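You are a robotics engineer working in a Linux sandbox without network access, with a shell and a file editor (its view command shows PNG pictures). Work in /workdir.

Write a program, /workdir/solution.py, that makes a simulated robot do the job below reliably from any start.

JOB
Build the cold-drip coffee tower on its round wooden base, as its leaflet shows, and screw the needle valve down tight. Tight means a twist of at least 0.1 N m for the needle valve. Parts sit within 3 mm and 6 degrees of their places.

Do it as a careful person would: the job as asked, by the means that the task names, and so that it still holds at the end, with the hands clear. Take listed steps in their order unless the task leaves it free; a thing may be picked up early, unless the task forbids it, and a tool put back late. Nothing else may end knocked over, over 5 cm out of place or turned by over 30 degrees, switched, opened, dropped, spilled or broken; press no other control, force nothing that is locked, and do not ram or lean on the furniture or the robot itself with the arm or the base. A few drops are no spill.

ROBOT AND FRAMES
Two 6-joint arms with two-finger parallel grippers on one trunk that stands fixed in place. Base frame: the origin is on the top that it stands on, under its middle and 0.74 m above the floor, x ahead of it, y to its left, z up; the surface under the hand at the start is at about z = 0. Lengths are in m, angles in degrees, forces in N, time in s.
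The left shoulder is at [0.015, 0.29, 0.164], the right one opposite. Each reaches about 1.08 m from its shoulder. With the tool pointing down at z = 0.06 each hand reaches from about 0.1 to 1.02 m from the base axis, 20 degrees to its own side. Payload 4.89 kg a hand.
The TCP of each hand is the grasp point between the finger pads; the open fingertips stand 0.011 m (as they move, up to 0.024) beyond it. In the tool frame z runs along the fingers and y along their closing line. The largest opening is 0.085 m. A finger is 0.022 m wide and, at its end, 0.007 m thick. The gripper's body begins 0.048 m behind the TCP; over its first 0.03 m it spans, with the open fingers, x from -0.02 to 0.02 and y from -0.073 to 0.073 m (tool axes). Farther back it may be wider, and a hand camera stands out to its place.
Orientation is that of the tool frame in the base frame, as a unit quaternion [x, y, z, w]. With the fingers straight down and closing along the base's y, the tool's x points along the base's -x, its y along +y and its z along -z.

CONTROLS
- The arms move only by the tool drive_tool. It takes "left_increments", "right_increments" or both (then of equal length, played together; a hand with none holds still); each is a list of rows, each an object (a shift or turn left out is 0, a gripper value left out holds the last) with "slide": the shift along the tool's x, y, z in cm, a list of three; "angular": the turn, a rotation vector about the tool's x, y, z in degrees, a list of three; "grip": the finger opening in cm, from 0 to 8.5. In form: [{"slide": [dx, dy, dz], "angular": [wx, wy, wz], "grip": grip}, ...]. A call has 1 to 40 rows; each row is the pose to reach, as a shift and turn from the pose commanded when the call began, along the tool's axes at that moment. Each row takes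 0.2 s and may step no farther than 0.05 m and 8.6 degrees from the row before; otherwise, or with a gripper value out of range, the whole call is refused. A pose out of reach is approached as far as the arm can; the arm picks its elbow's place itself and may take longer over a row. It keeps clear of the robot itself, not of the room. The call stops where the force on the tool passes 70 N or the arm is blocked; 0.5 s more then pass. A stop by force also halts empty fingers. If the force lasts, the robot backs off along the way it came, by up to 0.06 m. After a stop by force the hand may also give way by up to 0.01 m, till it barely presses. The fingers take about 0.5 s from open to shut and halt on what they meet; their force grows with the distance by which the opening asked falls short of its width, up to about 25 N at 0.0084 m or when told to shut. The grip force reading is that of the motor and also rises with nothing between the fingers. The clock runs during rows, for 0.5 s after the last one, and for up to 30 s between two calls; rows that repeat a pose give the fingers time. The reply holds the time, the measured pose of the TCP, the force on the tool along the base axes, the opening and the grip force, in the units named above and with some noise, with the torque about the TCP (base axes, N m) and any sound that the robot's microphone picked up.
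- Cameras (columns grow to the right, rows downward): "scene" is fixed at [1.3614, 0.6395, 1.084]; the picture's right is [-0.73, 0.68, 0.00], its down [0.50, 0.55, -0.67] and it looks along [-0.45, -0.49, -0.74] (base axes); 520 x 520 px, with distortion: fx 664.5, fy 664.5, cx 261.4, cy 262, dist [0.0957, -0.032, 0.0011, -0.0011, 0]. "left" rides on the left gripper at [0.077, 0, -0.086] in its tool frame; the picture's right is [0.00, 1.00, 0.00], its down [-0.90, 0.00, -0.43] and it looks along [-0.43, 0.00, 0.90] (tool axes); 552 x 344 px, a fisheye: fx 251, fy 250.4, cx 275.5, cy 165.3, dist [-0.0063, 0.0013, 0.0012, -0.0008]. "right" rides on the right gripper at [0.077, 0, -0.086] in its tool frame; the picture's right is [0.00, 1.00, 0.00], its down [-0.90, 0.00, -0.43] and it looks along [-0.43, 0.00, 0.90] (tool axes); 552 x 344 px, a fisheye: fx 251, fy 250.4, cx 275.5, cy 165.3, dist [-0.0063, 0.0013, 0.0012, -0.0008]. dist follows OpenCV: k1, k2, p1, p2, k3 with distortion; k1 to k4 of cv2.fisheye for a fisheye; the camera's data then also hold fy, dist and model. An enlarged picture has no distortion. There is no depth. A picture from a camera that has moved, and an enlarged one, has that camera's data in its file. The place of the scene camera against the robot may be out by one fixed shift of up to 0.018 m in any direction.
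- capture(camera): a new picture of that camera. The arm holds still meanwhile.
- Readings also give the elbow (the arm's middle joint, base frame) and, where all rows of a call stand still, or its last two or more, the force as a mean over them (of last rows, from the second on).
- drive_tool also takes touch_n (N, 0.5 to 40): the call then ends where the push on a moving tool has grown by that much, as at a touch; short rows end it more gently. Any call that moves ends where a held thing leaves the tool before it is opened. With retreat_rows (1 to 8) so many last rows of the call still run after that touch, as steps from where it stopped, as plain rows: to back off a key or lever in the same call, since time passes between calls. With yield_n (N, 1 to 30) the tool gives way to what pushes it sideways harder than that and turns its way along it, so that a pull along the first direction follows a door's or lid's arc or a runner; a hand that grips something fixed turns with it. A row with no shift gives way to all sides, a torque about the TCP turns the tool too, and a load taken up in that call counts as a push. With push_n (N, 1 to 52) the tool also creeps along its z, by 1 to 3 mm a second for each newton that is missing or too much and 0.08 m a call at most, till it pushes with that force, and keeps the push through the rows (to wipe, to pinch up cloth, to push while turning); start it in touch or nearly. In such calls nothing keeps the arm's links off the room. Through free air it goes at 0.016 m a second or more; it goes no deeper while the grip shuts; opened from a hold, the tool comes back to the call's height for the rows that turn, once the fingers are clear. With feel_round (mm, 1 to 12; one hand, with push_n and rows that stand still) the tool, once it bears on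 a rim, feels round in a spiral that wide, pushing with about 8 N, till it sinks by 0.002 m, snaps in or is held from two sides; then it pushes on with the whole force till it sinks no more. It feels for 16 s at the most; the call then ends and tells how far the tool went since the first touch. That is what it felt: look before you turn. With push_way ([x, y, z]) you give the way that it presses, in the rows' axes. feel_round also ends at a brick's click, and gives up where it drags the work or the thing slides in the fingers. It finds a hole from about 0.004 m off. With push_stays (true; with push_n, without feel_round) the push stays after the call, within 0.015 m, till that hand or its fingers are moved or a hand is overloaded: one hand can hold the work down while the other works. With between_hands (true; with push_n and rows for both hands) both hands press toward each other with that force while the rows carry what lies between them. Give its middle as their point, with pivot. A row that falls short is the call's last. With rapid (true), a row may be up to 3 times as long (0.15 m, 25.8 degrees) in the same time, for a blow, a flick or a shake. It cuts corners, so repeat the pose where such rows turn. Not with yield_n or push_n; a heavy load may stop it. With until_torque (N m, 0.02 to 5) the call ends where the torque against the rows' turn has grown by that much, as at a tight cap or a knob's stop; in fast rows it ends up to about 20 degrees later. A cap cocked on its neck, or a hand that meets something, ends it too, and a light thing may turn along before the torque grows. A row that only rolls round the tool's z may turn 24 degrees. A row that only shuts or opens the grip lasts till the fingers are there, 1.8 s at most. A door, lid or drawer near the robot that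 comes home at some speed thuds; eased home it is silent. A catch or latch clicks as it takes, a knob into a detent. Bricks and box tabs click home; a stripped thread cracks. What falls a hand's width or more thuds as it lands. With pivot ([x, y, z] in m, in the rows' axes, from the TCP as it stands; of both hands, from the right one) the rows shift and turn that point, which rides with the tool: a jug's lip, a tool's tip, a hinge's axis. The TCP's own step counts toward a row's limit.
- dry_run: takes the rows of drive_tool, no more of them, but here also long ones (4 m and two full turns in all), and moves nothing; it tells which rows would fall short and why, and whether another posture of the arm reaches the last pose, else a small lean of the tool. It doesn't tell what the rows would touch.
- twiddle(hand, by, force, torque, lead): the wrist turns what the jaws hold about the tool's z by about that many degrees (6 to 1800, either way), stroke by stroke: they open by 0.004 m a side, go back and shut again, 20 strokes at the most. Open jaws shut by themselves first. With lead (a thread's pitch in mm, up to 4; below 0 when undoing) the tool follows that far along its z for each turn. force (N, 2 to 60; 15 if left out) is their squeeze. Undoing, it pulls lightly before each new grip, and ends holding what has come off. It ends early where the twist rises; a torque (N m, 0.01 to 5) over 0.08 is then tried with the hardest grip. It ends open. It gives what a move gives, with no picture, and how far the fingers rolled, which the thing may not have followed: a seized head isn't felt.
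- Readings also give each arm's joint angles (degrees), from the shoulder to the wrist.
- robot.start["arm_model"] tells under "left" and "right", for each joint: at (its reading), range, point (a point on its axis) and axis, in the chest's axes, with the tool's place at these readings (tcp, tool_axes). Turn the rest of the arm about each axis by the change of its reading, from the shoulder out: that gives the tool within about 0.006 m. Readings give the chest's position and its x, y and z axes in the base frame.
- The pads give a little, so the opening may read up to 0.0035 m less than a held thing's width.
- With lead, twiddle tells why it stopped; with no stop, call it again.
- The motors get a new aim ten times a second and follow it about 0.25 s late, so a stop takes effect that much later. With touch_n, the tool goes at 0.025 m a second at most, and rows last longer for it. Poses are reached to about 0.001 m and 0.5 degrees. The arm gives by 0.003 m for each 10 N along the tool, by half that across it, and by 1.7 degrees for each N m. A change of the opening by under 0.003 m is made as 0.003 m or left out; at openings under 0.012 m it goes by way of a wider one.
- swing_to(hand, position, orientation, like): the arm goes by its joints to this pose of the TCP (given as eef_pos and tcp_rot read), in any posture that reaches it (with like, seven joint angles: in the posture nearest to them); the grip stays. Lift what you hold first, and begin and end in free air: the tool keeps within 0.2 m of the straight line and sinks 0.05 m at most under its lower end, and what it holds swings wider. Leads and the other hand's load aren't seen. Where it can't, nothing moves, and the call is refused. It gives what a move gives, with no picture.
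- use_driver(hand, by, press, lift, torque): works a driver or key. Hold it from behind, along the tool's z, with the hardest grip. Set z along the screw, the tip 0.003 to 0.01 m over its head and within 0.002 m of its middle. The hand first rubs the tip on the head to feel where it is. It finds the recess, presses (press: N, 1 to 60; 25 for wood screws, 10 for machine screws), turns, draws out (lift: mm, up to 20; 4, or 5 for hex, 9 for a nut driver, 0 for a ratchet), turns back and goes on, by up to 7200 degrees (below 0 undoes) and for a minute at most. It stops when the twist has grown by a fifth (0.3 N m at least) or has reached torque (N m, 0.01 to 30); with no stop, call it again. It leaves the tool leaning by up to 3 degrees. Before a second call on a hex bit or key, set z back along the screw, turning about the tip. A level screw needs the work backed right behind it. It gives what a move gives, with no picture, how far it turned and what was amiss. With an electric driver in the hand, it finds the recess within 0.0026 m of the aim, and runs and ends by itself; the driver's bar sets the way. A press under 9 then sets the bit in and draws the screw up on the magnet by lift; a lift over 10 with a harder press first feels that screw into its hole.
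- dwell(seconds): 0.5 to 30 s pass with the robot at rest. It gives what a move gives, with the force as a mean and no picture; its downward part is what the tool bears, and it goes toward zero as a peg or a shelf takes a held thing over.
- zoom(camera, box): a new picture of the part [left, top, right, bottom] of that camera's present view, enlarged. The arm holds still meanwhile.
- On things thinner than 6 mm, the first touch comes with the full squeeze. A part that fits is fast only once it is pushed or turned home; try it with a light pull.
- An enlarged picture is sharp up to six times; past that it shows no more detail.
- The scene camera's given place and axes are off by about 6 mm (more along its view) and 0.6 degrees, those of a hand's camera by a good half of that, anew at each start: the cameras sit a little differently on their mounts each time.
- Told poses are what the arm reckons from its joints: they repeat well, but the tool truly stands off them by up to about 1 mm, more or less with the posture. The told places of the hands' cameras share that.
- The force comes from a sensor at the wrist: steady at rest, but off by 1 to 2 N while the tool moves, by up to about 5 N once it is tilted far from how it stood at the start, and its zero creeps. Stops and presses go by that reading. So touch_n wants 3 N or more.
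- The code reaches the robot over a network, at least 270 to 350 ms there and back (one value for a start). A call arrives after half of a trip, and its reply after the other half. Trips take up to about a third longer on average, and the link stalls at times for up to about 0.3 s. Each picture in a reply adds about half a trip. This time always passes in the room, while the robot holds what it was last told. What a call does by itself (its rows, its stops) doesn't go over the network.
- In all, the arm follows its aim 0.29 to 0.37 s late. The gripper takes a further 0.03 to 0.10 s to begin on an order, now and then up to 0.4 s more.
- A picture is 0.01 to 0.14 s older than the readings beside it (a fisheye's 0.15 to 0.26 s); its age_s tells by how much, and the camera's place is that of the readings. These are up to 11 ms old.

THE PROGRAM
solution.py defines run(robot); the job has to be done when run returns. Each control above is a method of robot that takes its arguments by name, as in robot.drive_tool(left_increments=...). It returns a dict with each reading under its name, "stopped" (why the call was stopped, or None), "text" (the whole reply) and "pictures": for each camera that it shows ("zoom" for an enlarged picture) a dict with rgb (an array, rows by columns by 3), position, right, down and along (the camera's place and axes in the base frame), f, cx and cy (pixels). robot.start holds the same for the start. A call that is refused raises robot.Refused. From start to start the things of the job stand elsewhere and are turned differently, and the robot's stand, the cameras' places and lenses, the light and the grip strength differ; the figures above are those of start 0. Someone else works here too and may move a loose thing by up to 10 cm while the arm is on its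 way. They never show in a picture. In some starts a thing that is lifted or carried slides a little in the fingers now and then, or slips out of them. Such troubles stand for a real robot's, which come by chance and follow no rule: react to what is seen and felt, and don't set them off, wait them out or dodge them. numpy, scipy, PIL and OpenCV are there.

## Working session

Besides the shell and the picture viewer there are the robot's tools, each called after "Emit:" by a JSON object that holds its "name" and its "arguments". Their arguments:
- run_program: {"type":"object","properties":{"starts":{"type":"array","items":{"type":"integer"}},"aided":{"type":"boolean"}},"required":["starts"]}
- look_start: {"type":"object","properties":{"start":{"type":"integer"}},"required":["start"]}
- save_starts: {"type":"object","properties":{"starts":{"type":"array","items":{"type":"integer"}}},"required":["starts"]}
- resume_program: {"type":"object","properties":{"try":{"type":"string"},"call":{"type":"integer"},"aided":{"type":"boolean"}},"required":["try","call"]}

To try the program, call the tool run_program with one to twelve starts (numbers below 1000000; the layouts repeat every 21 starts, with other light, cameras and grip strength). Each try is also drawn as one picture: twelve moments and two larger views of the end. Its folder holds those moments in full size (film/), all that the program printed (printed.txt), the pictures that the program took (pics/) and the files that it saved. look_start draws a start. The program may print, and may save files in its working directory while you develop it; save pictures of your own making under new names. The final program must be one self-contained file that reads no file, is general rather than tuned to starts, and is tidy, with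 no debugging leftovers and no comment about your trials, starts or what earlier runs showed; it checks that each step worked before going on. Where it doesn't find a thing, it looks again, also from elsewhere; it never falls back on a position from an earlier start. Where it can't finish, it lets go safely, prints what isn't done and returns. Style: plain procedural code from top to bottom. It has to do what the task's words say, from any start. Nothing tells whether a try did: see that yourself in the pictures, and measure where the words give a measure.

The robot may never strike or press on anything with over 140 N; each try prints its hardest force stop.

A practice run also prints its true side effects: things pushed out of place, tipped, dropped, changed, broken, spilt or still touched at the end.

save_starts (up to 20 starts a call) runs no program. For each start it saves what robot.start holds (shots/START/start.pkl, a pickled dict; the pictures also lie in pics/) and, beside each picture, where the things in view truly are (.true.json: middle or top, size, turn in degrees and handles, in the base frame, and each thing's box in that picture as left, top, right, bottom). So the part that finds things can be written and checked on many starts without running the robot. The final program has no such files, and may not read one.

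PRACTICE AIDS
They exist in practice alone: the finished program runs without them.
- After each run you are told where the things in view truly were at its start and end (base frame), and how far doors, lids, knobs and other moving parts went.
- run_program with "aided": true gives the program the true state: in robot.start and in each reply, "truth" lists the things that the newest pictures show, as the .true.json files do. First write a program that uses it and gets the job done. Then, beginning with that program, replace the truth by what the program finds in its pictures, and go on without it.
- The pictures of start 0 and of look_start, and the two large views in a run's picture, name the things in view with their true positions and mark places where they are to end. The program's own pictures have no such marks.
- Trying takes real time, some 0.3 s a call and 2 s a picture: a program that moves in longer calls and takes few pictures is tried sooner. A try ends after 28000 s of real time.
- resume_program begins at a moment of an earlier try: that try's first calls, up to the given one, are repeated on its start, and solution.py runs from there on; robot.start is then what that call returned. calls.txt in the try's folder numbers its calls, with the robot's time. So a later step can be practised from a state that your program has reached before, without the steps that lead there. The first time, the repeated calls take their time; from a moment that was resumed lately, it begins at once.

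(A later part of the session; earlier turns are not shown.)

```bash
cd /workdir; cat src/f_sight.py src/g_look.py
```

```text
# ---------------------------------------------------------------- seeing

CAMERA_AXES = np.array([[0.0, 1.0, 0.0], [-0.902, 0.0, -0.4317], [-0.4317, 0.0, 0.902]]).T
SLOPE_UNITS = 64


def develop(shot, hand=None, pose=None, opening=None):
    """A picture with its camera and its colour gradients."""
    smooth = cv2.GaussianBlur(shot["rgb"].astype(np.float32), (0, 0), 1.0)
    picture = {"rgb": np.uint8(smooth + 0.5), "hand": hand, "tool": pose, "opening": opening, "f": shot["f"], "centre": np.array([shot["cx"], shot["cy"]]),
               "told": (np.array(shot["position"]), np.array([shot["right"], shot["down"], shot["along"]]).T),
               "slopes": [np.int16(cv2.Sobel(smooth, -1, *way) * SLOPE_UNITS / 8) for way in ((1, 0), (0, 1))]}
    picture["eye"], picture["axes"] = picture["told"]
    return picture


def remount(picture, mount):
    """Correct a picture's camera by a shift and a turn in the camera's own axes."""
    eye, axes = picture["told"]
    picture["eye"], picture["axes"] = eye + axes @ mount[:3], axes @ Rotation.from_rotvec(mount[3:]).as_matrix()


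def pixels(picture, points):
    seen = (points - picture["eye"]) @ picture["axes"]
    return picture["f"] * seen[..., :2] / np.maximum(seen[..., 2:], 0.01) + picture["centre"]


def in_frame(picture, uv, margin=3):
    (height, width), u, v = picture["rgb"].shape[:2], uv[..., 0], uv[..., 1]
    return (u > margin) & (v > margin) & (u < width - margin - 1) & (v < height - margin - 1)


def on_level(picture, uv, height):
    """Where the rays through these pixels meet a level plane."""
    rays = np.concatenate([(uv - picture["centre"]) / picture["f"], np.ones_like(uv[..., :1])], -1) @ picture["axes"].T
    return picture["eye"] + rays * (height - picture["eye"][2]) / np.minimum(rays[..., 2:], -0.1)


def sample(image, uv):
    """An image's values at a table of pixel places."""
    return np.float32(cv2.remap(image, uv.astype(np.float32), None, cv2.INTER_LINEAR, borderMode=cv2.BORDER_REPLICATE))


def leaflet_outline(spacing):
    """Points and directions along the border of a leaflet's face."""
    corners = np.array([[0, -1, 1], [0, 1, 1], [1, 1, 0], [1, -1, 0]]) * [LEAFLET_LEAN, RADIUS["leaflet"], LEAFLET_HEIGHT]
    count = int(0.3 / spacing)
    sides = np.repeat(np.roll(corners, -1, 0) - corners, count, 0)
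    points = np.repeat(corners, count, 0) + sides * np.tile(np.linspace(0.03, 0.97, count), 4)[:, None]
    return points, sides / np.linalg.norm(sides, axis=1)[:, None]


def outline(thing, eye, spacing):
    """Points and directions along a thing's edges as seen from the eye, all in the thing's own frame."""
    kind = thing["kind"]
    if kind == "leaflet":
        return leaflet_outline(spacing)
    profile, points, ways = np.array(PROFILES[kind]) * MM, [], []
    rises, off_axis, bearing = np.roll(profile, -1, 0) - profile, max(np.hypot(*eye[:2]), 1e-6), np.arctan2(eye[1], eye[0])

    def circle(r):
        return np.linspace(0, 2 * np.pi, int(np.clip(2 * np.pi * np.sqrt(r * 0.012) / spacing, 6, 200)), endpoint=False)

    def add_arc(x, y, r, z, a):
        points.append(np.c_[x + r * np.cos(a), y + r * np.sin(a), z + 0 * a])
        ways.append(np.c_[-np.sin(a), np.cos(a), 0 * a])

    for x, y, _ in HOLES if thing.get("holes") else []:
        add_arc(x, y, HOLE_RADIUS, HEIGHT[kind] - 0.0007, circle(HOLE_RADIUS))
    for k, ((r, z), before, after) in enumerate(zip(profile, np.roll(rises, 1, 0), rises)):
        if r == 0:
            continue
        a = circle(r)
        facing = [rise[1] * (off_axis * np.cos(a - bearing) - r) > rise[0] * (eye[2] - z) for rise in (before, after)]
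        if k in CREASES[kind]:
            add_arc(0, 0, r, z, a)
        elif before[0] * after[1] > before[1] * after[0]:
            add_arc(0, 0, r, z, a[facing[0] != facing[1]])
        cosine = (r + after[0] / after[1] * (eye[2] - z)) / off_axis if after[1] > 0.002 else 1
        if abs(cosine) < 1:
            count = int(np.hypot(*after) * off_axis / np.linalg.norm(eye) / spacing + 0.5)
            radii, heights = ((r, z) + after * (np.arange(count)[:, None] + 0.5) / max(count, 1)).T
            for a in bearing + np.arccos(cosine) * np.array([-1, 1]):
                points.append(np.c_[radii * np.cos(a), radii * np.sin(a), heights])
                ways.append(np.tile([after[0] * np.cos(a), after[0] * np.sin(a), after[1]] / np.hypot(*after), (count, 1)))
    points, ways = np.vstack(points), np.vstack(ways)
    toward = (eye - points) / np.linalg.norm(eye - points, axis=1)[:, None]
    rays = points[:, None] + toward[:, None] * np.geomspace(0.0015, 0.11, 28)[:, None]
    shown = thing_gap({"kind": kind, "foot": np.zeros(3), "axes": np.eye(3)}, rays).min(1) > -0.0006
    return points[shown], ways[shown]


def hidden(picture, points, others):
    """Which points lie behind the camera's own hand or behind other things."""
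    toward = picture["eye"] - points
    toward /= np.linalg.norm(toward, axis=1)[:, None]
    behind = np.zeros(len(points), bool)
    if picture["hand"]:
        balls = gripper_balls(picture["opening"])
        balls = balls[(balls[:, 2] > -0.085) & (balls[:, 3] > 0)]
        middles = (balls[:, :3] @ picture["tool"][1].T + picture["tool"][0])[None] - points[:, None]
        along = np.maximum(np.einsum("nki,ni->nk", middles, toward), 0)
        behind = (np.linalg.norm(middles - along[..., None] * toward[:, None], axis=-1) < balls[:, 3] + 0.001).any(1)
    for other in others:
        height, radius = (other["block"][2], np.hypot(*other["block"][:2]) / 2) if "block" in other else (HEIGHT[other["kind"]], RADIUS[other["kind"]])
        middle, size = other["foot"] + other["axes"][:, 2] * height / 2, np.hypot(radius, height / 2)
        along = ((middle - points) * toward).sum(1)
        near = (np.linalg.norm(middle - points - along[:, None] * toward, axis=1) < size) & (along > -size) & ~behind
        if near.any():
            steps = np.maximum(along[near, None] + np.linspace(-size, size, 48), 0.002)
            behind[near] = thing_gap(other, points[near, None] + steps[..., None] * toward[near, None]).min(1) < 0.0002
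    return behind


def seen_edges(picture, thing, others=(), count=6.0):
    """The points of a part's edges that show in a picture (in the part's frame), their pixels and their normals."""
    spacing = count * np.linalg.norm(picture["eye"] - thing["foot"]) / picture["f"]
    own, ways = outline(thing, (picture["eye"] - thing["foot"]) @ thing["axes"], max(min(spacing, RADIUS[thing["kind"]] / 6), 0.0008))
    points = own @ thing["axes"].T + thing["foot"]
    uv = pixels(picture, points)
    along = pixels(picture, points + 0.0005 * ways @ thing["axes"].T) - uv
    shown = in_frame(picture, uv) & ~hidden(picture, points, others)
    normals = along[:, ::-1] * [1, -1] / np.maximum(np.linalg.norm(along, axis=1), 1e-9)[:, None]
    return own[shown], uv[shown], normals[shown], shown.mean()


def edge_strengths(picture, uv, normals, reach):
    """How clearly an edge crosses each normal at each pixel along it, and by what fraction of a pixel it lies off."""
    places = uv[:, None] + normals[:, None] * np.arange(-reach - 1, reach + 2)[:, None]
    sideways = 1.5 * normals[:, None, ::-1] * [1, -1]
    du, dv = (sum(sample(slope, places + k * sideways) for k in (-1, 0, 1)) / (3 * SLOPE_UNITS) for slope in picture["slopes"])
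    nu, nv = normals[:, 0, None, None], normals[:, 1, None, None]
    across, along = np.linalg.norm(du * nu + dv * nv, axis=-1), np.linalg.norm(du * nv - dv * nu, axis=-1)
    before, here, after = across[:, :-2], across[:, 1:-1], across[:, 2:]
    clear = np.maximum(here - 1.5 * along[:, 1:-1], 0) * (here > before) * (here >= after)
    return clear**2 / (clear**2 + 3.0**2) * (0.7 + 0.3 * clear / (clear + 15)), 0.5 * (after - before) / np.maximum(2 * here - before - after, 1e-6)


def middle_of(thing):
    return thing["foot"] + thing["axes"][:, 2] * HEIGHT[thing["kind"]] / 2


def shifted(thing, change):
    """A part moved by a shift and by a turn about its middle."""
    half = np.array([0, 0, HEIGHT[thing["kind"]] / 2])
    axes = Rotation.from_rotvec(change[3:]).as_matrix() @ thing["axes"]
    return {**thing, "foot": thing["foot"] + thing["axes"] @ half + change[:3] - axes @ half, "axes": axes}


def fit(picture, thing, freedom, others=()):
    """The pose in which a part's edges agree best with a picture. The rows of freedom are its likely changes of pose.
    The result also tells the share of the edges that agree and the share that is in view."""
    random, state, width = np.random.default_rng(0), np.zeros(len(freedom)), 1.0
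    near = max(1.2, 0.0004 * picture["f"] / np.linalg.norm(picture["eye"] - middle_of(thing)))
    for search in (True, True, False, False):
        guess = shifted(thing, state @ freedom)
        own, uv, normals, in_view = seen_edges(picture, guess, others)
        if len(uv) < 12:
            return {**thing, "agree": 0.0, "in_view": 0.0, "matches": None}
        moved = [shifted(thing, (state + 0.01 * unit) @ freedom) for unit in np.eye(len(freedom))]
        slopes = np.array([((pixels(picture, own @ m["axes"].T + m["foot"]) - uv) * normals).sum(1) / 0.01 for m in moved])
        sway = np.sqrt((slopes**2).sum(0).mean())
        reach = int(np.clip(4 * sway * width, 5, 90)) if search else int(3.5 * near)
        strengths, fractions = edge_strengths(picture, uv, normals, reach)
        rows, steps = np.arange(len(uv)), np.arange(-reach, reach + 1)
        if search:
            change, spread = np.zeros(len(state)), np.eye(len(state)) * (1.3 * width)**2
            for blur in np.geomspace(max(0.2 * sway * width, near), near, 5):
                bell = -0.5 * (np.arange(-int(1.5 * blur), int(1.5 * blur) + 1)[None] / blur)**2
                table = np.pad(ndimage.grey_dilation(strengths, structure=bell, mode="constant").clip(0), ((0, 0), (1, 1)))
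                tries = np.vstack([change, random.multivariate_normal(change, spread, 1500)])
                columns = np.clip((tries @ slopes + reach + 1.5).astype(int), 0, 2 * reach + 2)
                merit = table[rows, columns].mean(1) - 0.004 * ((state + tries)**2).sum(1)
                best = tries[np.argsort(-merit)[:40]]
                change, spread = best[0], 1.5 * (best - best[0]).T @ (best - best[0]) / 40
            state, width = state + change, max(0.25, np.sqrt(np.trace(spread)))
        else:
            nearest = (strengths * np.exp(-0.5 * (steps / near / 1.25)**2)).argmax(1)
            offsets, trust = steps[nearest] + fractions[rows, nearest].clip(-0.5, 0.5), strengths[rows, nearest]
            change = np.zeros(len(state))
            for _ in range(4):
                weights = trust * np.exp(-0.5 * ((offsets - change @ slopes) / near)**2)
                change = np.linalg.solve(slopes * weights @ slopes.T + 6 * np.eye(len(state)), slopes * weights @ offsets - 6 * state)
            state = state + change
    matches = (own, uv + normals * offsets[:, None], normals, weights)
    return {**shifted(thing, state @ freedom), "agree": weights.mean(), "in_view": in_view, "matches": matches}


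def loose(flat=0.0, up=0.0, tilt=0.0, spin=0.0):
    """Freedom to shift (mm) and to turn (degrees) in the base frame."""
    amounts = np.array([flat * MM, flat * MM, up * MM, *np.radians([tilt, tilt, spin])])
    return np.diag(amounts)[amounts > 0]


def edge_maps(picture, blur):
    """For eight directions: how near each pixel lies to a clear edge with that normal, in hundredths."""
    du, dv = np.float32(picture["slopes"]) / SLOPE_UNITS
    a, b = (du * du - dv * dv).sum(-1), 2 * (du * dv).sum(-1)
    size, angle = np.hypot(a, b), np.arctan2(b, a) / 2
    grid, step = np.stack(np.meshgrid(*map(np.arange, size.shape[::-1])), -1), np.stack([np.cos(angle), np.sin(angle)], -1)
    clear = size / (size + 3.0**2) * (size >= sample(size, grid + step)) * (size >= sample(size, grid - step))
    maps = []
    for k in range(8):
        fitting = (clear * np.maximum(np.cos(2 * angle - k * np.pi / 4), 0)**2).astype(np.float32)
        spread = [share * cv2.dilate(fitting, cv2.getStructuringElement(cv2.MORPH_ELLIPSE, (2 * round(far * blur) + 1,) * 2))
                  for far, share in ((0.5, 1.0), (1.0, 0.65), (1.5, 0.3))]
        spread = np.max(spread, 0)
        maps.append(np.pad(spread - 0.7 * cv2.blur(spread, (int(12 * blur),) * 2), 1, constant_values=0.1))
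    return np.int8(np.round(100 * np.array(maps)))


def scan(picture, model, places, step):
    """How well a part's edges would agree with a picture at each of many places of its foot."""
    if "maps" not in picture:
        picture["maps"] = edge_maps(picture, step * picture["f"] / np.linalg.norm(picture["eye"] - places.mean(0)))
    scores, limits = np.zeros(len(places)), np.array(picture["maps"].shape[:0:-1]) - 1
    _, tiles = np.unique((places[:, :2] // max(0.07, RADIUS[model["kind"]])) @ [1, 100], return_inverse=True)
    for tile in range(tiles.max(initial=-1) + 1):
        members = np.flatnonzero(tiles == tile)
        middle = places[members].mean(0)
        points, ways = outline(model, (picture["eye"] - middle) @ model["axes"], RADIUS[model["kind"]]**0.5 / 40)
        keep = np.linspace(0, len(points) - 1, min(len(points), 48)).astype(int)
        points, ways = points[keep] @ model["axes"].T, ways[keep] @ model["axes"].T
        along = pixels(picture, middle + points + 0.0005 * ways) - pixels(picture, middle + points)
        bins = np.round(np.arctan2(along[:, 1], along[:, 0]) / np.pi * 8 + 4).astype(int) % 8
        feet, points = (np.float32(v @ picture["axes"]).T for v in (places[members] - picture["eye"], points))
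        scale = np.float32(picture["f"]) / (feet[2, :, None] + points[2])
        u, v = (((feet[k, :, None] + points[k]) * scale + float(picture["centre"][k] + 1.5)).clip(0, int(limits[k])).astype(np.int32) for k in (0, 1))
        scores[members] = picture["maps"][bins, v, u].mean(1) / 100
    return scores


def peaks(places, scores, apart, count):
    """The best places, no two of them close together."""
    found, scores = [], scores.copy()
    while len(found) < count and scores.max(initial=0) > 0.15:
        found.append(scores.argmax())
        scores[np.linalg.norm(places - places[found[-1]], axis=1) < apart] = 0
    return found


def look(job, hand, target, radius):
    """An enlarged picture from a hand's camera, round a point."""
    lens, (p, axes) = job["robot"].start["pictures"][hand], tcp(job, hand)
    seen = (target - p - axes @ CAMERA_IN_TOOL) @ axes @ CAMERA_AXES
    off_axis = np.hypot(*seen[:2]) + 1e-9
    middle = lens["f"] * np.arctan2(off_axis, seen[2]) * seen[:2] / off_axis + [lens["cx"], lens["cy"]]
    size = np.array(lens["rgb"].shape[1::-1])
    half = np.clip(lens["f"] * np.arctan(radius / np.linalg.norm(seen)), 40, [215, size[1] / 2])
    middle = np.clip(middle, half, size - half)
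    reply = ask(job, "zoom", camera=hand, box=[*(middle - half).tolist(), *(middle + half).tolist()])
    picture = develop(reply["pictures"]["zoom"], hand, tcp(job, hand), job["now"][hand + "_grip_width"])
    remount(picture, job["mount"][hand])
    return picture
```

```bash
cd /workdir; cat src/h_find.py src/i_plan.py src/j_survey.py
```

```text
# ---------------------------------------------------------------- finding things

WORK_AREA = np.array([[0.6, -0.62], [1.12, 0.78]])
STEP = 0.0025


def colour_at(picture, points):
    """The logarithms of brightness, red over green and green over blue, at a table of points."""
    uv = pixels(picture, points)
    red, green, blue = np.moveaxis(np.concatenate([sample(picture["rgb"], uv[k:k + 30000]) for k in range(0, len(uv), 30000)]) + 8, -1, 0)
    return np.log(np.stack([(red + green + blue) / 3, red / green, green / blue], -1))


def grid_over(area, step, height=0.0):
    x, y = np.meshgrid(np.arange(area[0][0], area[1][0], step), np.arange(area[0][1], area[1][1], step), indexing="ij")
    return np.stack([x, y, np.full(x.shape, height)], -1)


def table_colour(picture):
    """The colour of the table in a picture."""
    if "table" not in picture:
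        ground = on_level(picture, grid_over([[0, 0], picture["rgb"].shape[1::-1]], 12)[..., :2], 0.0).reshape(-1, 3)
        inside = (ground[:, 0] > 0.67) & (ground[:, 0] < 1.02)
        colours = colour_at(picture, ground[inside if inside.sum() > 100 else slice(None), None])[:, 0]
        greyness = abs(colours[:, 1:]).sum(1) + (colours[:, 0] < 4.2)
        picture["table"] = np.median(colours[greyness < max(0.25, np.percentile(greyness, 20))], 0)
    return picture["table"]


def has_colour(picture, model, places):
    """At which places of its foot a part's colour would be where the picture shows it."""
    (r, z), limits = COLOURS[model["kind"]]
    around = np.arange(7) * 2 * np.pi / 7
    spots = np.c_[r * np.cos(around), r * np.sin(around), z + 0 * around] * MM @ model["axes"].T
    colours = colour_at(picture, places[:, None] + spots) - table_colour(picture)
    return ((colours > np.array(limits)[:, 0]) & (colours < np.array(limits)[:, 1])).all(-1).sum(1) >= 4


def score_map(pictures, model, grid, step, slack=0):
    """For each place of a grid, how well the pictures that show it agree with the model standing there."""
    total, views = np.zeros(grid.shape[:2]), np.zeros(grid.shape[:2])
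    for picture in pictures:
        places = grid[1::3, 1::3]
        rise = HEIGHT[model["kind"]] * model["axes"][:, 2]
        shown = in_frame(picture, pixels(picture, places + 0.2 * rise), 12) & in_frame(picture, pixels(picture, places + 0.9 * rise), 12)
        likely, scores = shown.copy(), np.zeros(total.shape)
        if shown.any() and model["kind"] in COLOURS:
            likely[shown] = has_colour(picture, model, places[shown])
        shown, likely = (cv2.resize(np.uint8(m), total.shape[::-1], interpolation=cv2.INTER_NEAREST) > 0
                         for m in (shown, shown & ndimage.binary_dilation(likely)))
        if likely.any():
            scores[likely] = scan(picture, model, grid[likely], step).clip(0)
            total += (ndimage.maximum_filter(scores, 1 + 2 * slack) if slack else scores)**2
        views += shown
    return np.sqrt(total / (views + 0.3))


def hole_turn(picture, thing):
    """A ring or the base, turned so that its holes lie on the dark spots."""
    turns = np.arange(0, 120, 1.5)
    angles = np.radians(turns[:, None, None] + np.array([0, 120, 240])[:, None] + [0, 0, 0, -2.5, 2.5])
    out = np.array([0.051, 0.054, 0.057, 0.054, 0.054])
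    points = np.stack([out * np.cos(angles), out * np.sin(angles), 0.02 + 0 * angles], -1).reshape(len(turns), -1, 3) + thing["foot"]
    brightness = colour_at(picture, points)[..., 0]
    brightness = np.where(in_frame(picture, pixels(picture, points)), brightness, np.median(brightness))
    return {**thing, "axes": turned(turns[brightness.mean(1).argmin()]), "holes": True}


def fit_all(pictures, thing, freedom, others=()):
    """A thing's fits in the pictures that show most of it, best first."""
    found = []
    for picture in pictures:
        if in_frame(picture, pixels(picture, thing["foot"] + thing["axes"][:, 2] * HEIGHT[thing["kind"]] / 2), 15):
            found.append({**fit(picture, thing, freedom, others), "picture": picture})
    return sorted((f for f in found if f["in_view"] > 0.55), key=lambda f: -f["agree"] * f["in_view"])


def overlap(a, b):
    """How far two things reach into each other, seen from above."""
    return RADIUS[a["kind"]] + RADIUS[b["kind"]] - np.linalg.norm(middle_of(a)[:2] - middle_of(b)[:2])


def lying_axes(kind, heading):
    """The axes of a part that lies with its top toward the heading."""
    return Rotation.from_euler("ZY", [heading, 90 - LYING[kind][1]], degrees=True).as_matrix()


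def rests(kind, fallen):
    """The ways in which a part can rest on the table, each as the height of its foot and its axes."""
    ways = [(0.0, np.eye(3))]
    if fallen and kind in LYING:
        ways += [(LYING[kind][0], lying_axes(kind, a)) for a in np.arange(90, 270 if kind == "post" else 450, 0.3 / HEIGHT[kind])]
    return ways


def find_parts(pictures, wanted, area, known=(), slack=0, fallen=False):
    """Parts on the table, at most so many of each kind as are wanted."""
    grid, guesses, found = grid_over(area, STEP), [], []
    places = grid.reshape(-1, 3)
    for kind, count in wanted.items():
        ways = rests(kind, fallen)
        offsets = [[0, 0, height] - axes[:, 2] * [1, 1, 0] * HEIGHT[kind] / 2 for height, axes in ways]
        scores = np.array([score_map(pictures, {"kind": kind, "axes": axes}, grid + offset, STEP, slack).ravel() for (_, axes), offset in zip(ways, offsets)])
        for k in peaks(places, scores.max(0), max(RADIUS[kind], 0.016), count + 3):
            for way in {0, scores[:, k].argmax()}:
                guess = {"kind": kind, "foot": places[k] + offsets[way], "axes": ways[way][1]}
                fits = fit_all(pictures, guess, loose(1.5 + 1.5 * slack, 0.5 * slack, 0, 5 * (ways[way][0] > 0)), known)[:3]
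                if fits and fits[0]["agree"] > LEAST[kind]:
                    guesses.append((np.mean([f["agree"] for f in fits]) + scores[way, k] - 2 * LEAST[kind], fits[0]))
    for _, guess in sorted(guesses, key=lambda g: -g[0]):
        if sum(t["kind"] == guess["kind"] for t in found) < wanted[guess["kind"]] and all(overlap(guess, t) < 0.005 + 0.003 * slack for t in [*found, *known]):
            thing = {key: guess[key] for key in ("kind", "foot", "axes")}
            found.append(hole_turn(guess["picture"], thing) if thing["kind"] in ("base", "ring") else thing)
    return found


def find_rack(pictures, area):
    """The rack, and the posts and the needle that stand in it."""
    grid = grid_over(area, STEP)
    maps = {kind: score_map(pictures, {"kind": kind, "axes": np.eye(3)}, grid + [0, 0, z], STEP, 1) for kind, _, _, z in RACK_PLACES[-2:]}
    best = (0.0, None, None)
    for turn in np.arange(0, 360, 1.0):
        total = sum(np.roll(maps[kind], -np.round(turned(turn)[:2, :2] @ [x, y] / STEP).astype(int), (0, 1)) for kind, x, y, _ in RACK_PLACES)
        best = max(best, (total.max() / len(RACK_PLACES), turn, total.argmax()), key=lambda b: b[0])
    if best[0] < 0.27:
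        return None, []
    rack = {"foot": grid.reshape(-1, 3)[best[2]], "axes": turned(best[1]), "block": RACK}
    return rack, [{"kind": kind, "foot": rack["foot"] + rack["axes"] @ place, "axes": np.eye(3)} for kind, *place in RACK_PLACES]


def calibrate(job, pictures, things, slack):
    """Correct both cameras' mounts and the things' places so that all pictures agree."""
    sights = [(k, f) for k, thing in enumerate(things) for f in
              fit_all(pictures, thing, loose(slack, slack / 3, 0, 1.5 * ("holes" in thing)), [t for t in things + job["blocks"] if t is not thing])
              if f["agree"] > LEAST[thing["kind"]]]
    trust = np.r_[[0.004] * 3, [0.008] * 3]

    def misfit(x):
        for picture in pictures:
            remount(picture, x[:6] if picture["hand"] == "left" else x[6:12])
        errors = [x[:6] / trust, x[6:12] / trust, x[12:] / 0.05]
        for k, sight in sights:
            (own, uv, normals, weights), (dx, dy) = sight["matches"], x[12 + 2 * k:14 + 2 * k]
            points = own @ sight["axes"].T + things[k]["foot"] + [dx, dy, 0]
            errors.append(((pixels(sight["picture"], points) - uv) * normals).sum(1) * np.sqrt(weights * 40 / weights.sum()))
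        return np.concatenate(errors)

    x = least_squares(misfit, np.r_[job["mount"]["left"], job["mount"]["right"], np.zeros(2 * len(things))], loss="soft_l1", x_scale=MM, ftol=1e-4).x
    misfit(x)
    job["mount"] = {"left": x[:6], "right": x[6:12]}
    for k, thing in enumerate(things):
        thing["foot"] = thing["foot"] + [*x[12 + 2 * k:14 + 2 * k], 0]


def find_leaflets(pictures):
    """The standing leaflets along the near side of the work area."""
    grid, guesses, found = grid_over([[0.38, -0.95], [0.72, 1.05]], 0.005), [], []
    places = grid.reshape(-1, 3)
    for facings in (np.arange(-8, 9, 2), np.arange(172, 189, 2)):
        scores = np.array([score_map(pictures, {"kind": "leaflet", "axes": turned(a)}, grid, 0.005).ravel() for a in facings])
        for k in peaks(places, scores.max(0), 0.04, 12):
            guess = {"kind": "leaflet", "foot": places[k], "axes": turned(facings[scores[:, k].argmax()])}
            fits = fit_all(pictures, guess, loose(4, 0, 0, 1.5))
            if fits and fits[0]["agree"] > 0.3:
                guesses.append((sum(f["agree"] for f in fits) / (len(fits) + 0.3), fits[0]))
    for merit, best in sorted(guesses, key=lambda g: -g[0]):
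        if merit > 0.25 and all(abs(best["foot"][1] - other["foot"][1]) > 0.38 for other in found):
            found.append({key: best[key] for key in ("kind", "foot", "axes")})
    return found


def find_fences(pictures, things):
    """Blocks over the other things on the table, on either side of the job's parts."""
    grid, fences = grid_over([[0.7, -1.0], [1.0, 1.1]], 0.005), []
    shown = np.array([in_frame(picture, pixels(picture, grid)) for picture in pictures])
    strange = np.array([(abs(colour_at(picture, grid) - table_colour(picture)) > [0.4, 0.12, 0.15]).any(-1) for picture in pictures])
    taken = grid[0, ((strange & shown).sum(0) >= 0.6 * shown.sum(0)).sum(0) >= 3, 1]
    for side in (-1, 1):
        span = max(side * t["foot"][1] for t in things) + 0.1
        edge = min(side * taken[side * taken > span], default=span)
        fences.append({"foot": np.array([0.9, side * (edge + 0.3), 0]), "axes": np.eye(3), "block": (0.6, 0.6, 0.2)})
    return fences

# ---------------------------------------------------------------- choosing grasps

LEANS, DEPTHS = (a.ravel() for a in np.meshgrid(np.arange(-120, 121, 5.0), [0, 1]))
GAPS = (0.014, 0.007)


def grasps_for(kind):
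    """Tool poses in a part's own frame that pinch it, for each lean of the fingers from its axis, deep or shallow."""
    width, covered, lowest, spare = np.array(GRIPS[kind]) * MM
    axes, slant = tool_axes(0.0, LEANS), np.radians(abs(LEANS))
    aside, beyond = np.clip(LEANS / 45, -1, 1) * 0.007, np.clip(abs(LEANS) / 30 - 1.5, 0, 1) * 0.005
    height = np.maximum(covered + beyond, lowest + (0.011 - abs(aside)) * np.sin(slant) + beyond * np.cos(slant)) + DEPTHS * spare
    pinch = np.c_[0 * height, np.full(len(height), 0.0442 * (kind == "ring")), height]
    return pinch - np.einsum("nij,nj->ni", axes, np.c_[aside, 0 * aside, fingertip(width) - beyond]), axes


def lies(thing):
    return thing["axes"][2, 2] < 0.7


def spins(thing):
    """The turns about a part's axis from which it can be held."""
    if lies(thing):
        return np.degrees(np.arctan2(thing["axes"][2, 1], thing["axes"][2, 0])) + np.array([0, 180])
    return np.arange(0, 360, 10.0)


def poses_round(thing, grasps, turns):
    """The tool poses, by grasp and turn, of grasps that are turned about the part's axis."""
    axes = thing["axes"] @ Rotation.from_euler("z", np.reshape(turns, (-1, 1)), degrees=True).as_matrix()
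    return thing["foot"] + np.einsum("tij,gj->gti", axes, np.reshape(grasps[0], (-1, 3))), axes @ np.reshape(grasps[1], (-1, 1, 3, 3))


def ease(job, hand, places, axes, opening, shifts, skip=(), watched=True):
    """How comfortably a hand stands in these poses when shifted in these ways: 1 at best, and 0 or less where it cannot."""
    shape, places, axes = places.shape[:-1], places.reshape(-1, 3), axes.reshape(-1, 3, 3)
    merit, balls = np.where(axes[:, 2, 2] < -0.15, 1.0, -1.0), gripper_balls(opening)
    for shift in shifts:
        merit[np.isnan(joints_for(hand, places + shift, axes)).any(1)] = -1
    for shift in shifts:
        alive = np.flatnonzero(merit > 0)
        if len(alive):
            q = joints_for(hand, places[alive] + shift, axes[alive])
            arm, near, table = clearances(job, hand, q, balls, skip)
            joints = np.min([q[:, 2] - 12, (q[:, 4] - 13) / 2, (167 - q[:, 4]) / 2, (174 - abs(q[:, 5])) / 0.8], 0)
            merit[alive] = np.min([merit[alive], (arm - 0.004) / 0.02, (near - 0.0007) / 0.005, (table - 0.0007) / 0.001, joints / 16], 0)
    for failed_hand, p, failed_axes in job["shunned"]:
        merit[(failed_hand == hand) & (np.linalg.norm((places - p)[:, :2], axis=1) < 0.04) & (angle_between(axes, failed_axes) < 20)] *= 0.6
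    steep = np.degrees(np.arccos(axes[:, 2] @ CAMERA_IN_TOOL / np.linalg.norm(CAMERA_IN_TOOL)))
    return (merit * np.interp(steep * watched, [45, 80, 130], [1, 0.55, 0.1])).reshape(shape)


def lift_for(thing):
    """How far to lift a part straight up before it may go anywhere."""
    return 0.035 + 0.02 * (thing["foot"][2] > 0.003 and not lies(thing))


def taking_merits(job, hand, thing, pose, gap, wanted=slice(None)):
    """By grasp and turn: how well a hand can take a part that rests in this pose, or put it down so."""
    places, axes = poses_round(pose, [g[wanted] for g in grasps_for(thing["kind"])], spins(pose))
    merits = np.full((len(LEANS), places.shape[1]), -1.0)
    merits[wanted] = ease(job, hand, places, axes, GRIPS[thing["kind"]][0] * MM + gap, np.outer([0, 1, 0.5], lift_for(pose) * UP), [thing])
    return merits * (1 - 0.15 * (gap < max(GAPS)))


def setting_merits(job, hand, thing, seat, grasps, turns):
    """By grasp and turn: how well a hand can bring a part to its seat, and from how far above to let it slide home."""
    places, axes = poses_round(seat, grasps, turns)
    shorts = np.array(SHORTS.get(seat["kind"], [0])) * MM
    merits = np.array([(1 - 15 * short) * ease(job, hand, places, axes, GRIPS[seat["kind"]][0] * MM + 0.006,
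                                              np.outer([short, seat["depth"] + 0.014, (short + seat["depth"]) / 2 + 0.007], UP), [thing])
                       for short in shorts])
    return merits.max(0), shorts[merits.argmax(0)]


def seat_merits(job, thing, seat):
    """For each hand, by grasp and by the turn at which it takes the part: how well it can then set it in its seat."""
    merits = {}
    for hand in SIDE:
        table = setting_merits(job, hand, thing, seat, grasps_for(seat["kind"]), spins(seat))[0]
        merits[hand] = np.tile(table.reshape(len(LEANS), 3, -1).max(1), 3) if "holes" in seat else table.max(1, keepdims=True)
    return merits


def plan_grasp(job, thing, after=None, pose=None):
    """The best way to take a part, given how well each grasp serves afterwards; its merit is 0 if there is none."""
    pose, best = pose or thing, {"merit": 0.0}
    worth = ((1 - 0.3 * DEPTHS) * np.interp(abs(LEANS + 4), [0, 60, 125], [1, 0.75, 0.6]))[:, None]
    for hand in SIDE:
        later = np.ones_like(worth) if after is None else after[hand]
        for gap in GAPS:
            wanted = (later * worth).max(1) * (1 - 0.15 * (gap < max(GAPS))) > best["merit"]
            if wanted.any():
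                merits = np.minimum(taking_merits(job, hand, thing, pose, gap, wanted), later) * worth
                grasp, turn = np.unravel_index(merits.argmax(), merits.shape)
                if merits.max() > best["merit"]:
                    best = {"merit": merits.max(), "hand": hand, "number": grasp, "grasp": [g[grasp] for g in grasps_for(thing["kind"])],
                            "turn": spins(pose)[turn], "opening": GRIPS[thing["kind"]][0] * MM + gap}
    return best


def seats_of(base):
    """Where each part of the tower belongs, in the order of the leaflet."""
    seats = []
    holes = sorted(HOLES @ base["axes"].T, key=lambda hole: -hole[0])
    for number, (kind, height, depth) in enumerate(STEPS):
        nth = STEPS[:number].count((kind, height, depth))
        seat = {"kind": kind, "foot": base["foot"] + [0, 0, height * MM], "axes": base["axes"], "depth": depth * MM}
        if kind in ("post", "finial"):
            seat["foot"] = seat["foot"] + holes[nth]
        if kind == "ring":
            seat["holes"] = True
        seats.append(seat)
    return seats

# ---------------------------------------------------------------- the first look round

def park(job, hand):
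    """Take a hand out of the other's way."""
    if np.linalg.norm(tcp(job, hand)[0] - parking(hand)[0]) > 0.01:
        travel(job, hand, *parking(hand))


def survey(job):
    """Find the leaflets and all parts, and learn how the hands' cameras sit."""
    job["blocks"] = [{"foot": np.array([0.8, 0, 0]), "axes": np.eye(3), "block": (0.8, 2.4, 0.27)}]
    for hand in SIDE:
        slide(job, hand, tcp(job, hand)[0] * [1, 1, 0] + 0.42 * UP)
    low, high = [], []
    for hand, low_places, high_places in (("right", (-0.08, -0.2, -0.35), (-0.15, -0.45, -0.75)), ("left", (0.1, 0.3, 0.5), (0.75, 0.45, 0.15))):
        park(job, OTHER[hand])
        for y, (x, heading, lean) in zip(low_places, ((0.76, -115, -12), (0.78, 0, 3), (0.77, 150, -12))):
            travel(job, hand, np.array([x, y, 0.37]), tool_axes(heading * SIDE[hand], lean), grip=0.085)
            low += [look(job, hand, np.array([ahead, y + aside, 0]), 0.16) for ahead in (0.75, 0.96) for aside in (-0.12, 0.12)]
        for y in high_places:
            travel(job, hand, np.array([0.55, y, 0.53]), tool_axes(0, -5))
            high.append(look(job, hand, np.array([0.55, y, 0.15]), 0.4))
    job["blocks"] = []
    marks = find_parts(low, {kind: COUNTS[kind] for kind in ("base", "ring", "funnel", "filter", "lid", "chamber")}, WORK_AREA, slack=2)
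    for slack in (5, 1.5):
        calibrate(job, low, marks, slack)
    rack, things = find_rack(low, WORK_AREA)
    if rack is None:
        raise Trouble("the rack is not in sight")
    job["blocks"] = [rack]
    things += find_parts(low, {kind: count for kind, count in COUNTS.items() if kind != "finial"}, WORK_AREA, things)
    things += find_parts(low, {"finial": COUNTS["finial"]}, WORK_AREA, things, fallen=True)
    calibrate(job, low, things, 1.0)
    for picture in high:
        remount(picture, job["mount"][picture["hand"]])
    job["things"], job["leaflets"], job["fences"] = things, find_leaflets(high), find_fences(low, things)
    job["built"] = [t for t in things if t["kind"] == "base"]
    return low


def learn_mounts(job, pictures):
    """Close looks at the base from several sides show exactly how each camera sits."""
    base = job["built"][0]
    headings, leans = (a.ravel() for a in np.meshgrid(np.arange(0, 360, 10.0), np.arange(-60, 21, 5.0)))
    axes = tool_axes(headings, leans)
    places = base["foot"] + 0.085 * UP - 0.02 * axes[:, :, 0]
    for hand in ("left", "right"):
        park(job, OTHER[hand])
        merit = ease(job, hand, places, axes, 0.085, [0 * UP, -0.02 * UP]) - 0.006 * abs(leans + 10)
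        chosen = []
        while len(chosen) < 3 and merit.max() > 0:
            chosen.append(merit.argmax())
            merit[angle_between(axes, axes[chosen[-1]]) < 85] = 0
        for k in sorted(chosen, key=lambda k: joints_for(hand, places[k], axes[k])[0, 5]):
            travel(job, hand, places[k], axes[k])
            pictures = pictures + [look(job, hand, middle_of(base), 0.085)]
    for slack in (1.5, 0.5):
        calibrate(job, pictures, job["things"], slack)
    for picture in pictures[-6:]:
        note("cal", base, {**fit(picture, base, loose(2, 2, 0, 1.5), others_than(job, base)), "picture": picture})
```

```bash
cd /workdir; cat src/k_act.py src/m_screw.py src/n_build.py
```

```text
# ---------------------------------------------------------------- watching the parts

def note(*words):
    pass


def others_than(job, thing):
    return [t for t in job["things"] + job["blocks"] if t is not thing and not t.get("lost")]


def move_to(thing, pose):
    thing["foot"], thing["axes"] = pose["foot"].copy(), pose["axes"]


def inspect(job, hand, thing, freedom, target=None, wider=()):
    """A close look at a thing, and its fit; wider searches are taken only where they agree clearly better."""
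    kind, others = thing["kind"], others_than(job, thing)
    picture = look(job, hand, middle_of(thing) if target is None else target, max(RADIUS[kind], 0.4 * HEIGHT[kind]) + 0.022)
    starts = [shifted(thing, np.radians([0, 0, 0, 0, 0, spin])) for spin in (range(-8, 9, 2) if "holes" in thing else [0])]
    seen = max((fit(picture, start, freedom, others) for start in starts), key=lambda f: f["agree"])
    for factor in wider:
        rough = fit(picture, thing, freedom * factor, others)
        if rough["agree"] > seen["agree"] + 0.03:
            seen = max(seen, fit(picture, rough, freedom, others), key=lambda f: f["agree"])
    return {**seen, "there": seen["agree"] > 0.9 * LEAST[kind] and seen["in_view"] > 0.2, "picture": picture}


def view_from_above(job, target, taken):
    """A wide picture round a point of the table, from another side than those already taken; None if there is no way."""
    headings, leans, aways = (a.ravel() for a in np.meshgrid(np.arange(0, 360, 15.0), np.arange(-50, 31, 10.0), [0.27, 0.35, 0.45]))
    axes = tool_axes(headings, leans)
    sights = axes @ [-0.2, 0, 0.98]
    places = target - aways[:, None] * sights - axes @ CAMERA_IN_TOOL
    worth = -sights[:, 2] - aways
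    for picture in taken:
        worth = worth * np.minimum(np.linalg.norm(target - aways[:, None] * sights - picture["eye"], axis=1) / 0.2, 1)
    merits = np.array([ease(job, hand, places, axes, 0.085, [0 * UP, -0.04 * UP]) * worth.clip(0) for hand in SIDE])
    side, best = np.unravel_index(merits.argmax(), merits.shape)
    hand = list(SIDE)[side]
    try:
        park(job, OTHER[hand])
        travel(job, hand, places[best], axes[best], grip=0.085 if job["held"][hand] is None else None)
    except Trouble:
        return None
    return look(job, hand, target, 0.15)


def find_again(job, thing):
    """Look for a part that is not where it was: first close by, then all over the table."""
    thing["lost"] = True
    kind, last, known = thing["kind"], middle_of(thing) * [1, 1, 0], [t for t in others_than(job, thing) if "kind" in t and not is_held(job, t)]
    low, high = sorted(fence["foot"][1] - np.sign(fence["foot"][1]) * fence["block"][1] / 2 for fence in job["fences"])
    all_over = [np.array([x, y, 0]) for y in np.arange(low + 0.1, high, 0.19) for x in (0.74, 0.94)]
    pictures = []
    for targets, area in (([last] * 2, last[:2] + [[-0.13], [0.13]]), ([last] * 2, last[:2] + [[-0.16], [0.16]]), (all_over, WORK_AREA), (all_over, WORK_AREA)):
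        for target in targets:
            picture = view_from_above(job, target, [p for p in pictures if p["target"] is target])
            pictures += [{**picture, "target": target}] if picture else []
        found = [f for f in fit_all(pictures, thing, loose(2), known)[:1] if f["agree"] > 1.1 * LEAST[kind]]
        found = found or find_parts(pictures, {kind: 1}, area, known, fallen=True)
        note("search", kind, len(pictures), found[0]["foot"] * 1000 if found else None, found[0]["axes"][:, 2] if found else None)
        if found:
            move_to(thing, found[0])
            thing["lost"] = False
            return
    raise Trouble(f"the {kind} cannot be found")


def sight(job, hand, thing):
    """Take a close look at a resting part and correct its place; tells whether it was about there, or had to be looked for."""
    freedom = loose(2, 1, 1.0 * (thing["kind"] == "needle"), 3 * lies(thing) + 1.5 * ("holes" in thing))
    seen = inspect(job, hand, thing, freedom, wider=[2.5])
    note("look", thing, seen)
    if not seen["there"]:
        find_again(job, thing)
        return False
    seen["foot"][2] = thing["foot"][2]
    moved = np.linalg.norm(seen["foot"] - thing["foot"])
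    move_to(thing, seen)
    return moved < 0.006


def check_hold(job, hand):
    """See how the part sits in the fingers; tells whether it sits about as it did."""
    thing, (p, axes) = job["held"][hand], tcp(job, hand)
    freedom = np.zeros((5, 6))
    freedom[:3, :3], freedom[3:, 3:] = axes.T * np.array([[1.5], [1.0], [1.5]]) * MM, axes.T[:2] * np.radians([[0.5], [2]])
    if "holes" in thing:
        freedom = np.vstack([freedom, loose(spin=1.5)])
    seen = inspect(job, hand, thing, freedom, wider=[2.5, 5])
    note("hold", thing, seen)
    if not seen["there"]:
        return True
    slid = np.linalg.norm(seen["foot"] - thing["foot"]) > 0.005 or angle_between(seen["axes"], thing["axes"]) > 6
    move_to(thing, seen)
    thing["in_hand"] = axes.T @ (seen["foot"] - p), axes.T @ seen["axes"]
    return not slid


def measure_seat(job, hand, seat):
    """Look at what a part is to stand on, and correct its seat by that."""
    for support in seat["on"]:
        target = support["foot"] + HEIGHT[support["kind"]] * UP * (0.9 if support["kind"] == "post" else 0.7)
        seen = inspect(job, hand, support, loose(2, 1, 0, 1.5 * ("holes" in support)), target)
        note("seat", support, seen)
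        if seen["there"]:
            move_to(support, {**seen, "foot": support["foot"] + (seen["foot"] - support["foot"]) * [0.7, 0.7, 0]})
        elif len(job["built"]) == 1 and seen["in_view"] > 0.2:
            support["lost"] = True
            raise Trouble("the base is not where it was")
    if len(seat["on"]) == 3:
        feet = np.array([post["foot"] for post in seat["on"]])
        spokes = (feet - feet.mean(0)) @ [1, 1j, 0]
        seat["foot"][:2], seat["axes"] = feet.mean(0)[:2], turned(np.angle((spokes**3).sum(), deg=True) / 3)
    elif seat["on"]:
        support = seat["on"][0]
        holes = support["foot"] + (HOLES if seat["kind"] in ("post", "finial") else np.zeros((1, 3))) @ support["axes"].T
        seat["foot"][:2] = holes[np.linalg.norm((holes - seat["foot"])[:, :2], axis=1).argmin(), :2]


# ---------------------------------------------------------------- taking and setting down

NUDGES = np.array([[0, 0, 0], [0, 0, 0], [1.5, 0, 0], [-1.5, 0, 0], [0, 1.5, 0], [0, -1.5, 0]]) * MM


def grasp_of(thing):
    """The tool's pose in the frame of the part that it holds."""
    place, axes = thing["in_hand"]
    return -axes.T @ place, axes.T


def pose_on(thing, grasp, turn):
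    places, axes = poses_round(thing, grasp, turn)
    return places[0, 0], axes[0, 0]


def as_seat(kind, pose):
    """A resting pose as a seat to set a part down in."""
    return {"kind": kind, "foot": pose["foot"].copy(), "axes": pose["axes"], "depth": 0.02, "on": []}


def take(job, thing, plan):
    """Pinch a part as planned and lift it."""
    hand, kind, lift = plan["hand"], thing["kind"], lift_for(thing) * UP
    note("plan", "take", kind, {**plan, "lean": LEANS[plan["number"]], "shallow": DEPTHS[plan["number"]]})
    park(job, OTHER[hand])
    p, axes = pose_on(thing, plan["grasp"], plan["turn"])
    travel(job, hand, p + lift, axes, grip=plan["opening"])
    if not sight(job, hand, thing):
        raise Trouble(f"the {kind} has moved")
    p, axes = pose_on(thing, plan["grasp"], plan["turn"])
    slide(job, hand, p + 0.85 * lift, axes)
    if slide(job, hand, p, step=0.005, touch_n=5)["stopped"] and tcp(job, hand)[0][2] > p[2] + 0.002:
        slide(job, hand, p + lift)
        raise Trouble(f"the fingers met something over the {kind}")
    set_grip(job, hand, 0)
    if abs(job["now"][hand + "_grip_width"] - GRIPS[kind][0] * MM) > 0.004:
        set_grip(job, hand, plan["opening"])
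        slide(job, hand, p + lift, step=0.012)
        raise Trouble(f"the fingers have missed the {kind}")
    p, axes = tcp(job, hand)
    thing["in_hand"] = axes.T @ (thing["foot"] - p) * [1, kind == "ring", 1], axes.T @ thing["axes"]
    if not (lies(thing) and kind == "needle"):
        thing["home"] = as_seat(kind, thing)
    job["held"][hand] = thing
    slide(job, hand, job["aim"][hand][0] + lift, step=0.012)


def over_seat(job, hand, seat):
    """The tool pose, nearest in turn to the present one, that has the held part in its seat."""
    (places,), (axes,) = poses_round(seat, grasp_of(job["held"][hand]), np.arange(0, 360, 120 if "holes" in seat else 0.25))
    nearest = angle_between(axes, job["aim"][hand][1]).argmin()
    return places[nearest], axes[nearest]


def hover(job, hand, thing, grasp, seat, rise=0.0, grip=None):
    """Take a hand over a seat in the best turn for its grasp; tells how far over the seat it is to let go."""
    turns = np.arange(0, 360, 120) if "holes" in seat else spins(seat)
    (merits,), (shorts,) = setting_merits(job, hand, thing, seat, grasp, turns)
    (places,), (axes,) = poses_round(seat, grasp, turns)
    best = (merits * (1 - 0.0003 * angle_between(axes, job["aim"][hand][1]))).argmax()
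    if merits[best] <= 0:
        raise Trouble(f"the {hand} hand cannot bring the {seat['kind']} to its place")
    park(job, OTHER[hand])
    travel(job, hand, places[best] + (seat["depth"] + 0.014 + rise) * UP, axes[best], grip)
    return shorts[best]


def bring_home(job, hand, seat):
    """Lower a held part into its seat till it is home."""
    thing, depth = job["held"][hand], seat["depth"]
    for nudge in NUDGES:
        short = hover(job, hand, thing, grasp_of(thing), seat)
        if not check_hold(job, hand):
            continue
        measure_seat(job, hand, seat)
        p, axes = over_seat(job, hand, seat)
        slide(job, hand, p + nudge + (depth + 0.008) * UP, axes)
        slide(job, hand, p + nudge + (depth + 0.003) * UP, rest=1)
        for _ in range(3):
            slide(job, hand, p + nudge + (short or -0.003) * UP, step=0.0015, touch_n=4)
            left = tcp(job, hand)[0][2] - p[2] - short
            if left < 0.002:
                break
        note("short", (tcp(job, hand)[0] - p) * 1000, short)
        if left < 0.003:
            return
        slide(job, hand, p + nudge + (depth + 0.014) * UP, step=0.008)
    raise Trouble(f"the {seat['kind']} does not go home")


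def let_go(job, hand, seat):
    """Open the fingers, draw the hand off, and see that the part stays in its seat."""
    thing, job["held"][hand] = job["held"][hand], None
    top = job["aim"][hand][0] + (seat["foot"][2] - thing["foot"][2] + max(seat["depth"] + 0.014, 0.03)) * UP
    set_grip(job, hand, job["now"][hand + "_grip_width"] + 0.007)
    move_to(thing, {**seat, "axes": thing["axes"] if lies(seat) else turned(np.degrees(np.arctan2(*thing["axes"][1::-1, 0])))})
    slide(job, hand, top, step=0.012)
    seen = inspect(job, hand, thing, loose(1.5, 1.5, 2, 1.5 * ("holes" in thing)), wider=[3])
    note("done", thing, seen)
    off = seen["foot"] - seat["foot"]
    if not seen["there"]:
        thing["lost"] = True
    elif np.linalg.norm(off) > 0.006 or seen["axes"][:, 2] @ seat["axes"][:, 2] < np.cos(np.radians(6)):
        move_to(thing, seen)
    else:
        return
    raise Trouble(f"the {seat['kind']} has not stayed in its place")


def set_down(job, hand, seat):
    bring_home(job, hand, seat)
    let_go(job, hand, seat)

# ---------------------------------------------------------------- the needle valve

HOLD_OPENING, HEAD_OPENING = 0.073, 0.032


def plan_screwing(job, vessel, needle, apart=0.02):
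    """How one hand can hold the vessel while the other makes the longest clockwise stroke on the needle's head."""
    turns, best = np.arange(360, 0, -5.0), {"worth": 0.0}
    sideways, upright = ((abs(abs(LEANS) - middle) <= spread) & (DEPTHS == 1) for middle, spread in ((70, 10), (25, 25)))
    holds = [a.reshape(-1, *a.shape[2:]) for a in poses_round(vessel, [g[sideways] for g in grasps_for("vessel")], turns[::2])]
    grasps = [g[upright] for g in grasps_for("needle")]
    places, axes = poses_round(needle, grasps, turns)
    for holder, turner in OTHER.items():
        firm = ease(job, holder, *holds, HOLD_OPENING, [0 * UP, 0.025 * UP, 0.05 * UP], [vessel], watched=False)
        easy = ease(job, turner, places, axes, HEAD_OPENING, [0 * UP, 0.02 * UP], [needle], watched=False) > 0.25
        if not easy.any():
            continue
        turning = body_of(turner, joints_for(turner, places[easy], axes[easy]), gripper_balls(HEAD_OPENING)[15:])
        for k in np.flatnonzero(firm > 0.15):
            free = easy.copy()
            free[easy] = gap_between(turning, body_of(holder, joints_for(holder, holds[0][k], holds[1][k]), gripper_balls(0.059)[15:]), 2) > apart
            lengths = np.cumprod([np.roll(free, -step, 1) for step in range(25)], 0).sum(0)
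            worth = (lengths - 3) * (1 - abs(LEANS[upright, None]) / 120) * min(firm[k], 0.7)
            grasp, first = np.unravel_index(worth.argmax(), worth.shape)
            if worth.max() > best["worth"]:
                best = {"worth": worth.max(), "holder": holder, "hold": (holds[0][k], holds[1][k]), "hand": turner,
                        "grasp": [g[grasp] for g in grasps], "turns": turns[first] - 5 * np.arange(lengths[grasp, first])}
    return best


def screw_down(job, hand, seat):
    note("plan", "screw")
    raise KeyError("screw")

# ---------------------------------------------------------------- the job

# What each kind of part stands on, unless that is the base, and on how many of them.
SUPPORTS = {"funnel": ("carafe", 1), "post": ("ring", 1), "ring": ("post", 3), "chamber": ("ring", 1), "filter": ("chamber", 1),
            "sieve": ("chamber", 1), "finial": ("ring", 1), "vessel": ("ring", 1), "lid": ("vessel", 1), "needle": ("lid", 1)}


def put_back(job, hand):
    """Set what a hand holds down where it came from, or else on a free spot."""
    thing = job["held"][hand]
    check_hold(job, hand)
    for seat in [thing["home"]] + resting_seats(job, thing):
        if setting_merits(job, hand, thing, seat, grasp_of(thing), spins(seat))[0].max() > 0.02:
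            return set_down(job, hand, seat)
    raise Trouble(f"there is no place to put the {thing['kind']} down")


def persist(job, action, *arguments):
    """Do something; after trouble, empty the hands, find what is lost, and try again in another way."""
    for tries_left in range(7, -1, -1):
        try:
            for hand in SIDE:
                if job["held"][hand] is not None:
                    put_back(job, hand)
            for thing in job["things"]:
                if thing.get("lost"):
                    find_again(job, thing)
            return action(job, *arguments)
        except Trouble as trouble:
            note("TROUBLE", trouble)
            job["shunned"].append(job["goal"])
            if not tries_left:
                raise


def build_step(job, number):
    """Set the part of one step of the leaflet in its seat."""
    seat = seats_of(job["built"][0])[number]
    kind, count = SUPPORTS.get(seat["kind"], ("base", 1))
    seat["on"] = [t for t in job["built"] if t["kind"] == kind][-count:] or job["built"][:1]
    after, parts = seat_merits(job, None, seat), loose_parts(job, seat["kind"])
    plan, thing = max(((plan_grasp(job, t, after), t) for t in parts), key=lambda option: option[0]["merit"])
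    if plan["merit"] < GOOD:
        thing = thing if plan["merit"] > 0 else max(parts, key=lambda t: plan_grasp(job, t)["merit"])
        bring_near(job, thing, number, True)
        plan = plan_grasp(job, thing, seat_merits(job, thing, seat))
    if plan["merit"] <= 0:
        raise Trouble(f"the {seat['kind']} is out of reach")
    hand = plan["hand"]
    if seat["kind"] == "ring":
        hover(job, hand, thing, pose_on({"foot": np.zeros(3), "axes": np.eye(3)}, plan["grasp"], plan["turn"]), seat, 0.01, 0.085)
        measure_seat(job, hand, seat)
    take(job, thing, plan)
    bring_home(job, hand, seat)
    if seat["kind"] == "needle":
        screw_down(job, hand, seat)
    let_go(job, hand, seat)
    job["built"].append(thing)


def stage(job):
    """Before the tower stands in the way, bring near what could not be taken later."""
    for thing in sorted(loose_parts(job), key=lambda t: t["foot"][0]):
        if thing["kind"] not in ("post", "needle"):
            persist(job, bring_near, thing, step_of(job, thing), False)
    persist(job, bring_base_near)


def build(job):
    for number in range(len(job["built"]) - 1, len(STEPS)):
        persist(job, build_step, number)


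def new_job(robot):
    job = {"robot": robot, "now": dict(robot.start), "held": {hand: None for hand in SIDE}, "mount": {hand: np.zeros(6) for hand in SIDE},
           "things": [], "blocks": [], "fences": [], "leaflets": [], "built": [], "shunned": [], "goal": None}
    job["aim"] = {hand: tcp(job, hand) for hand in SIDE}
    return job
```

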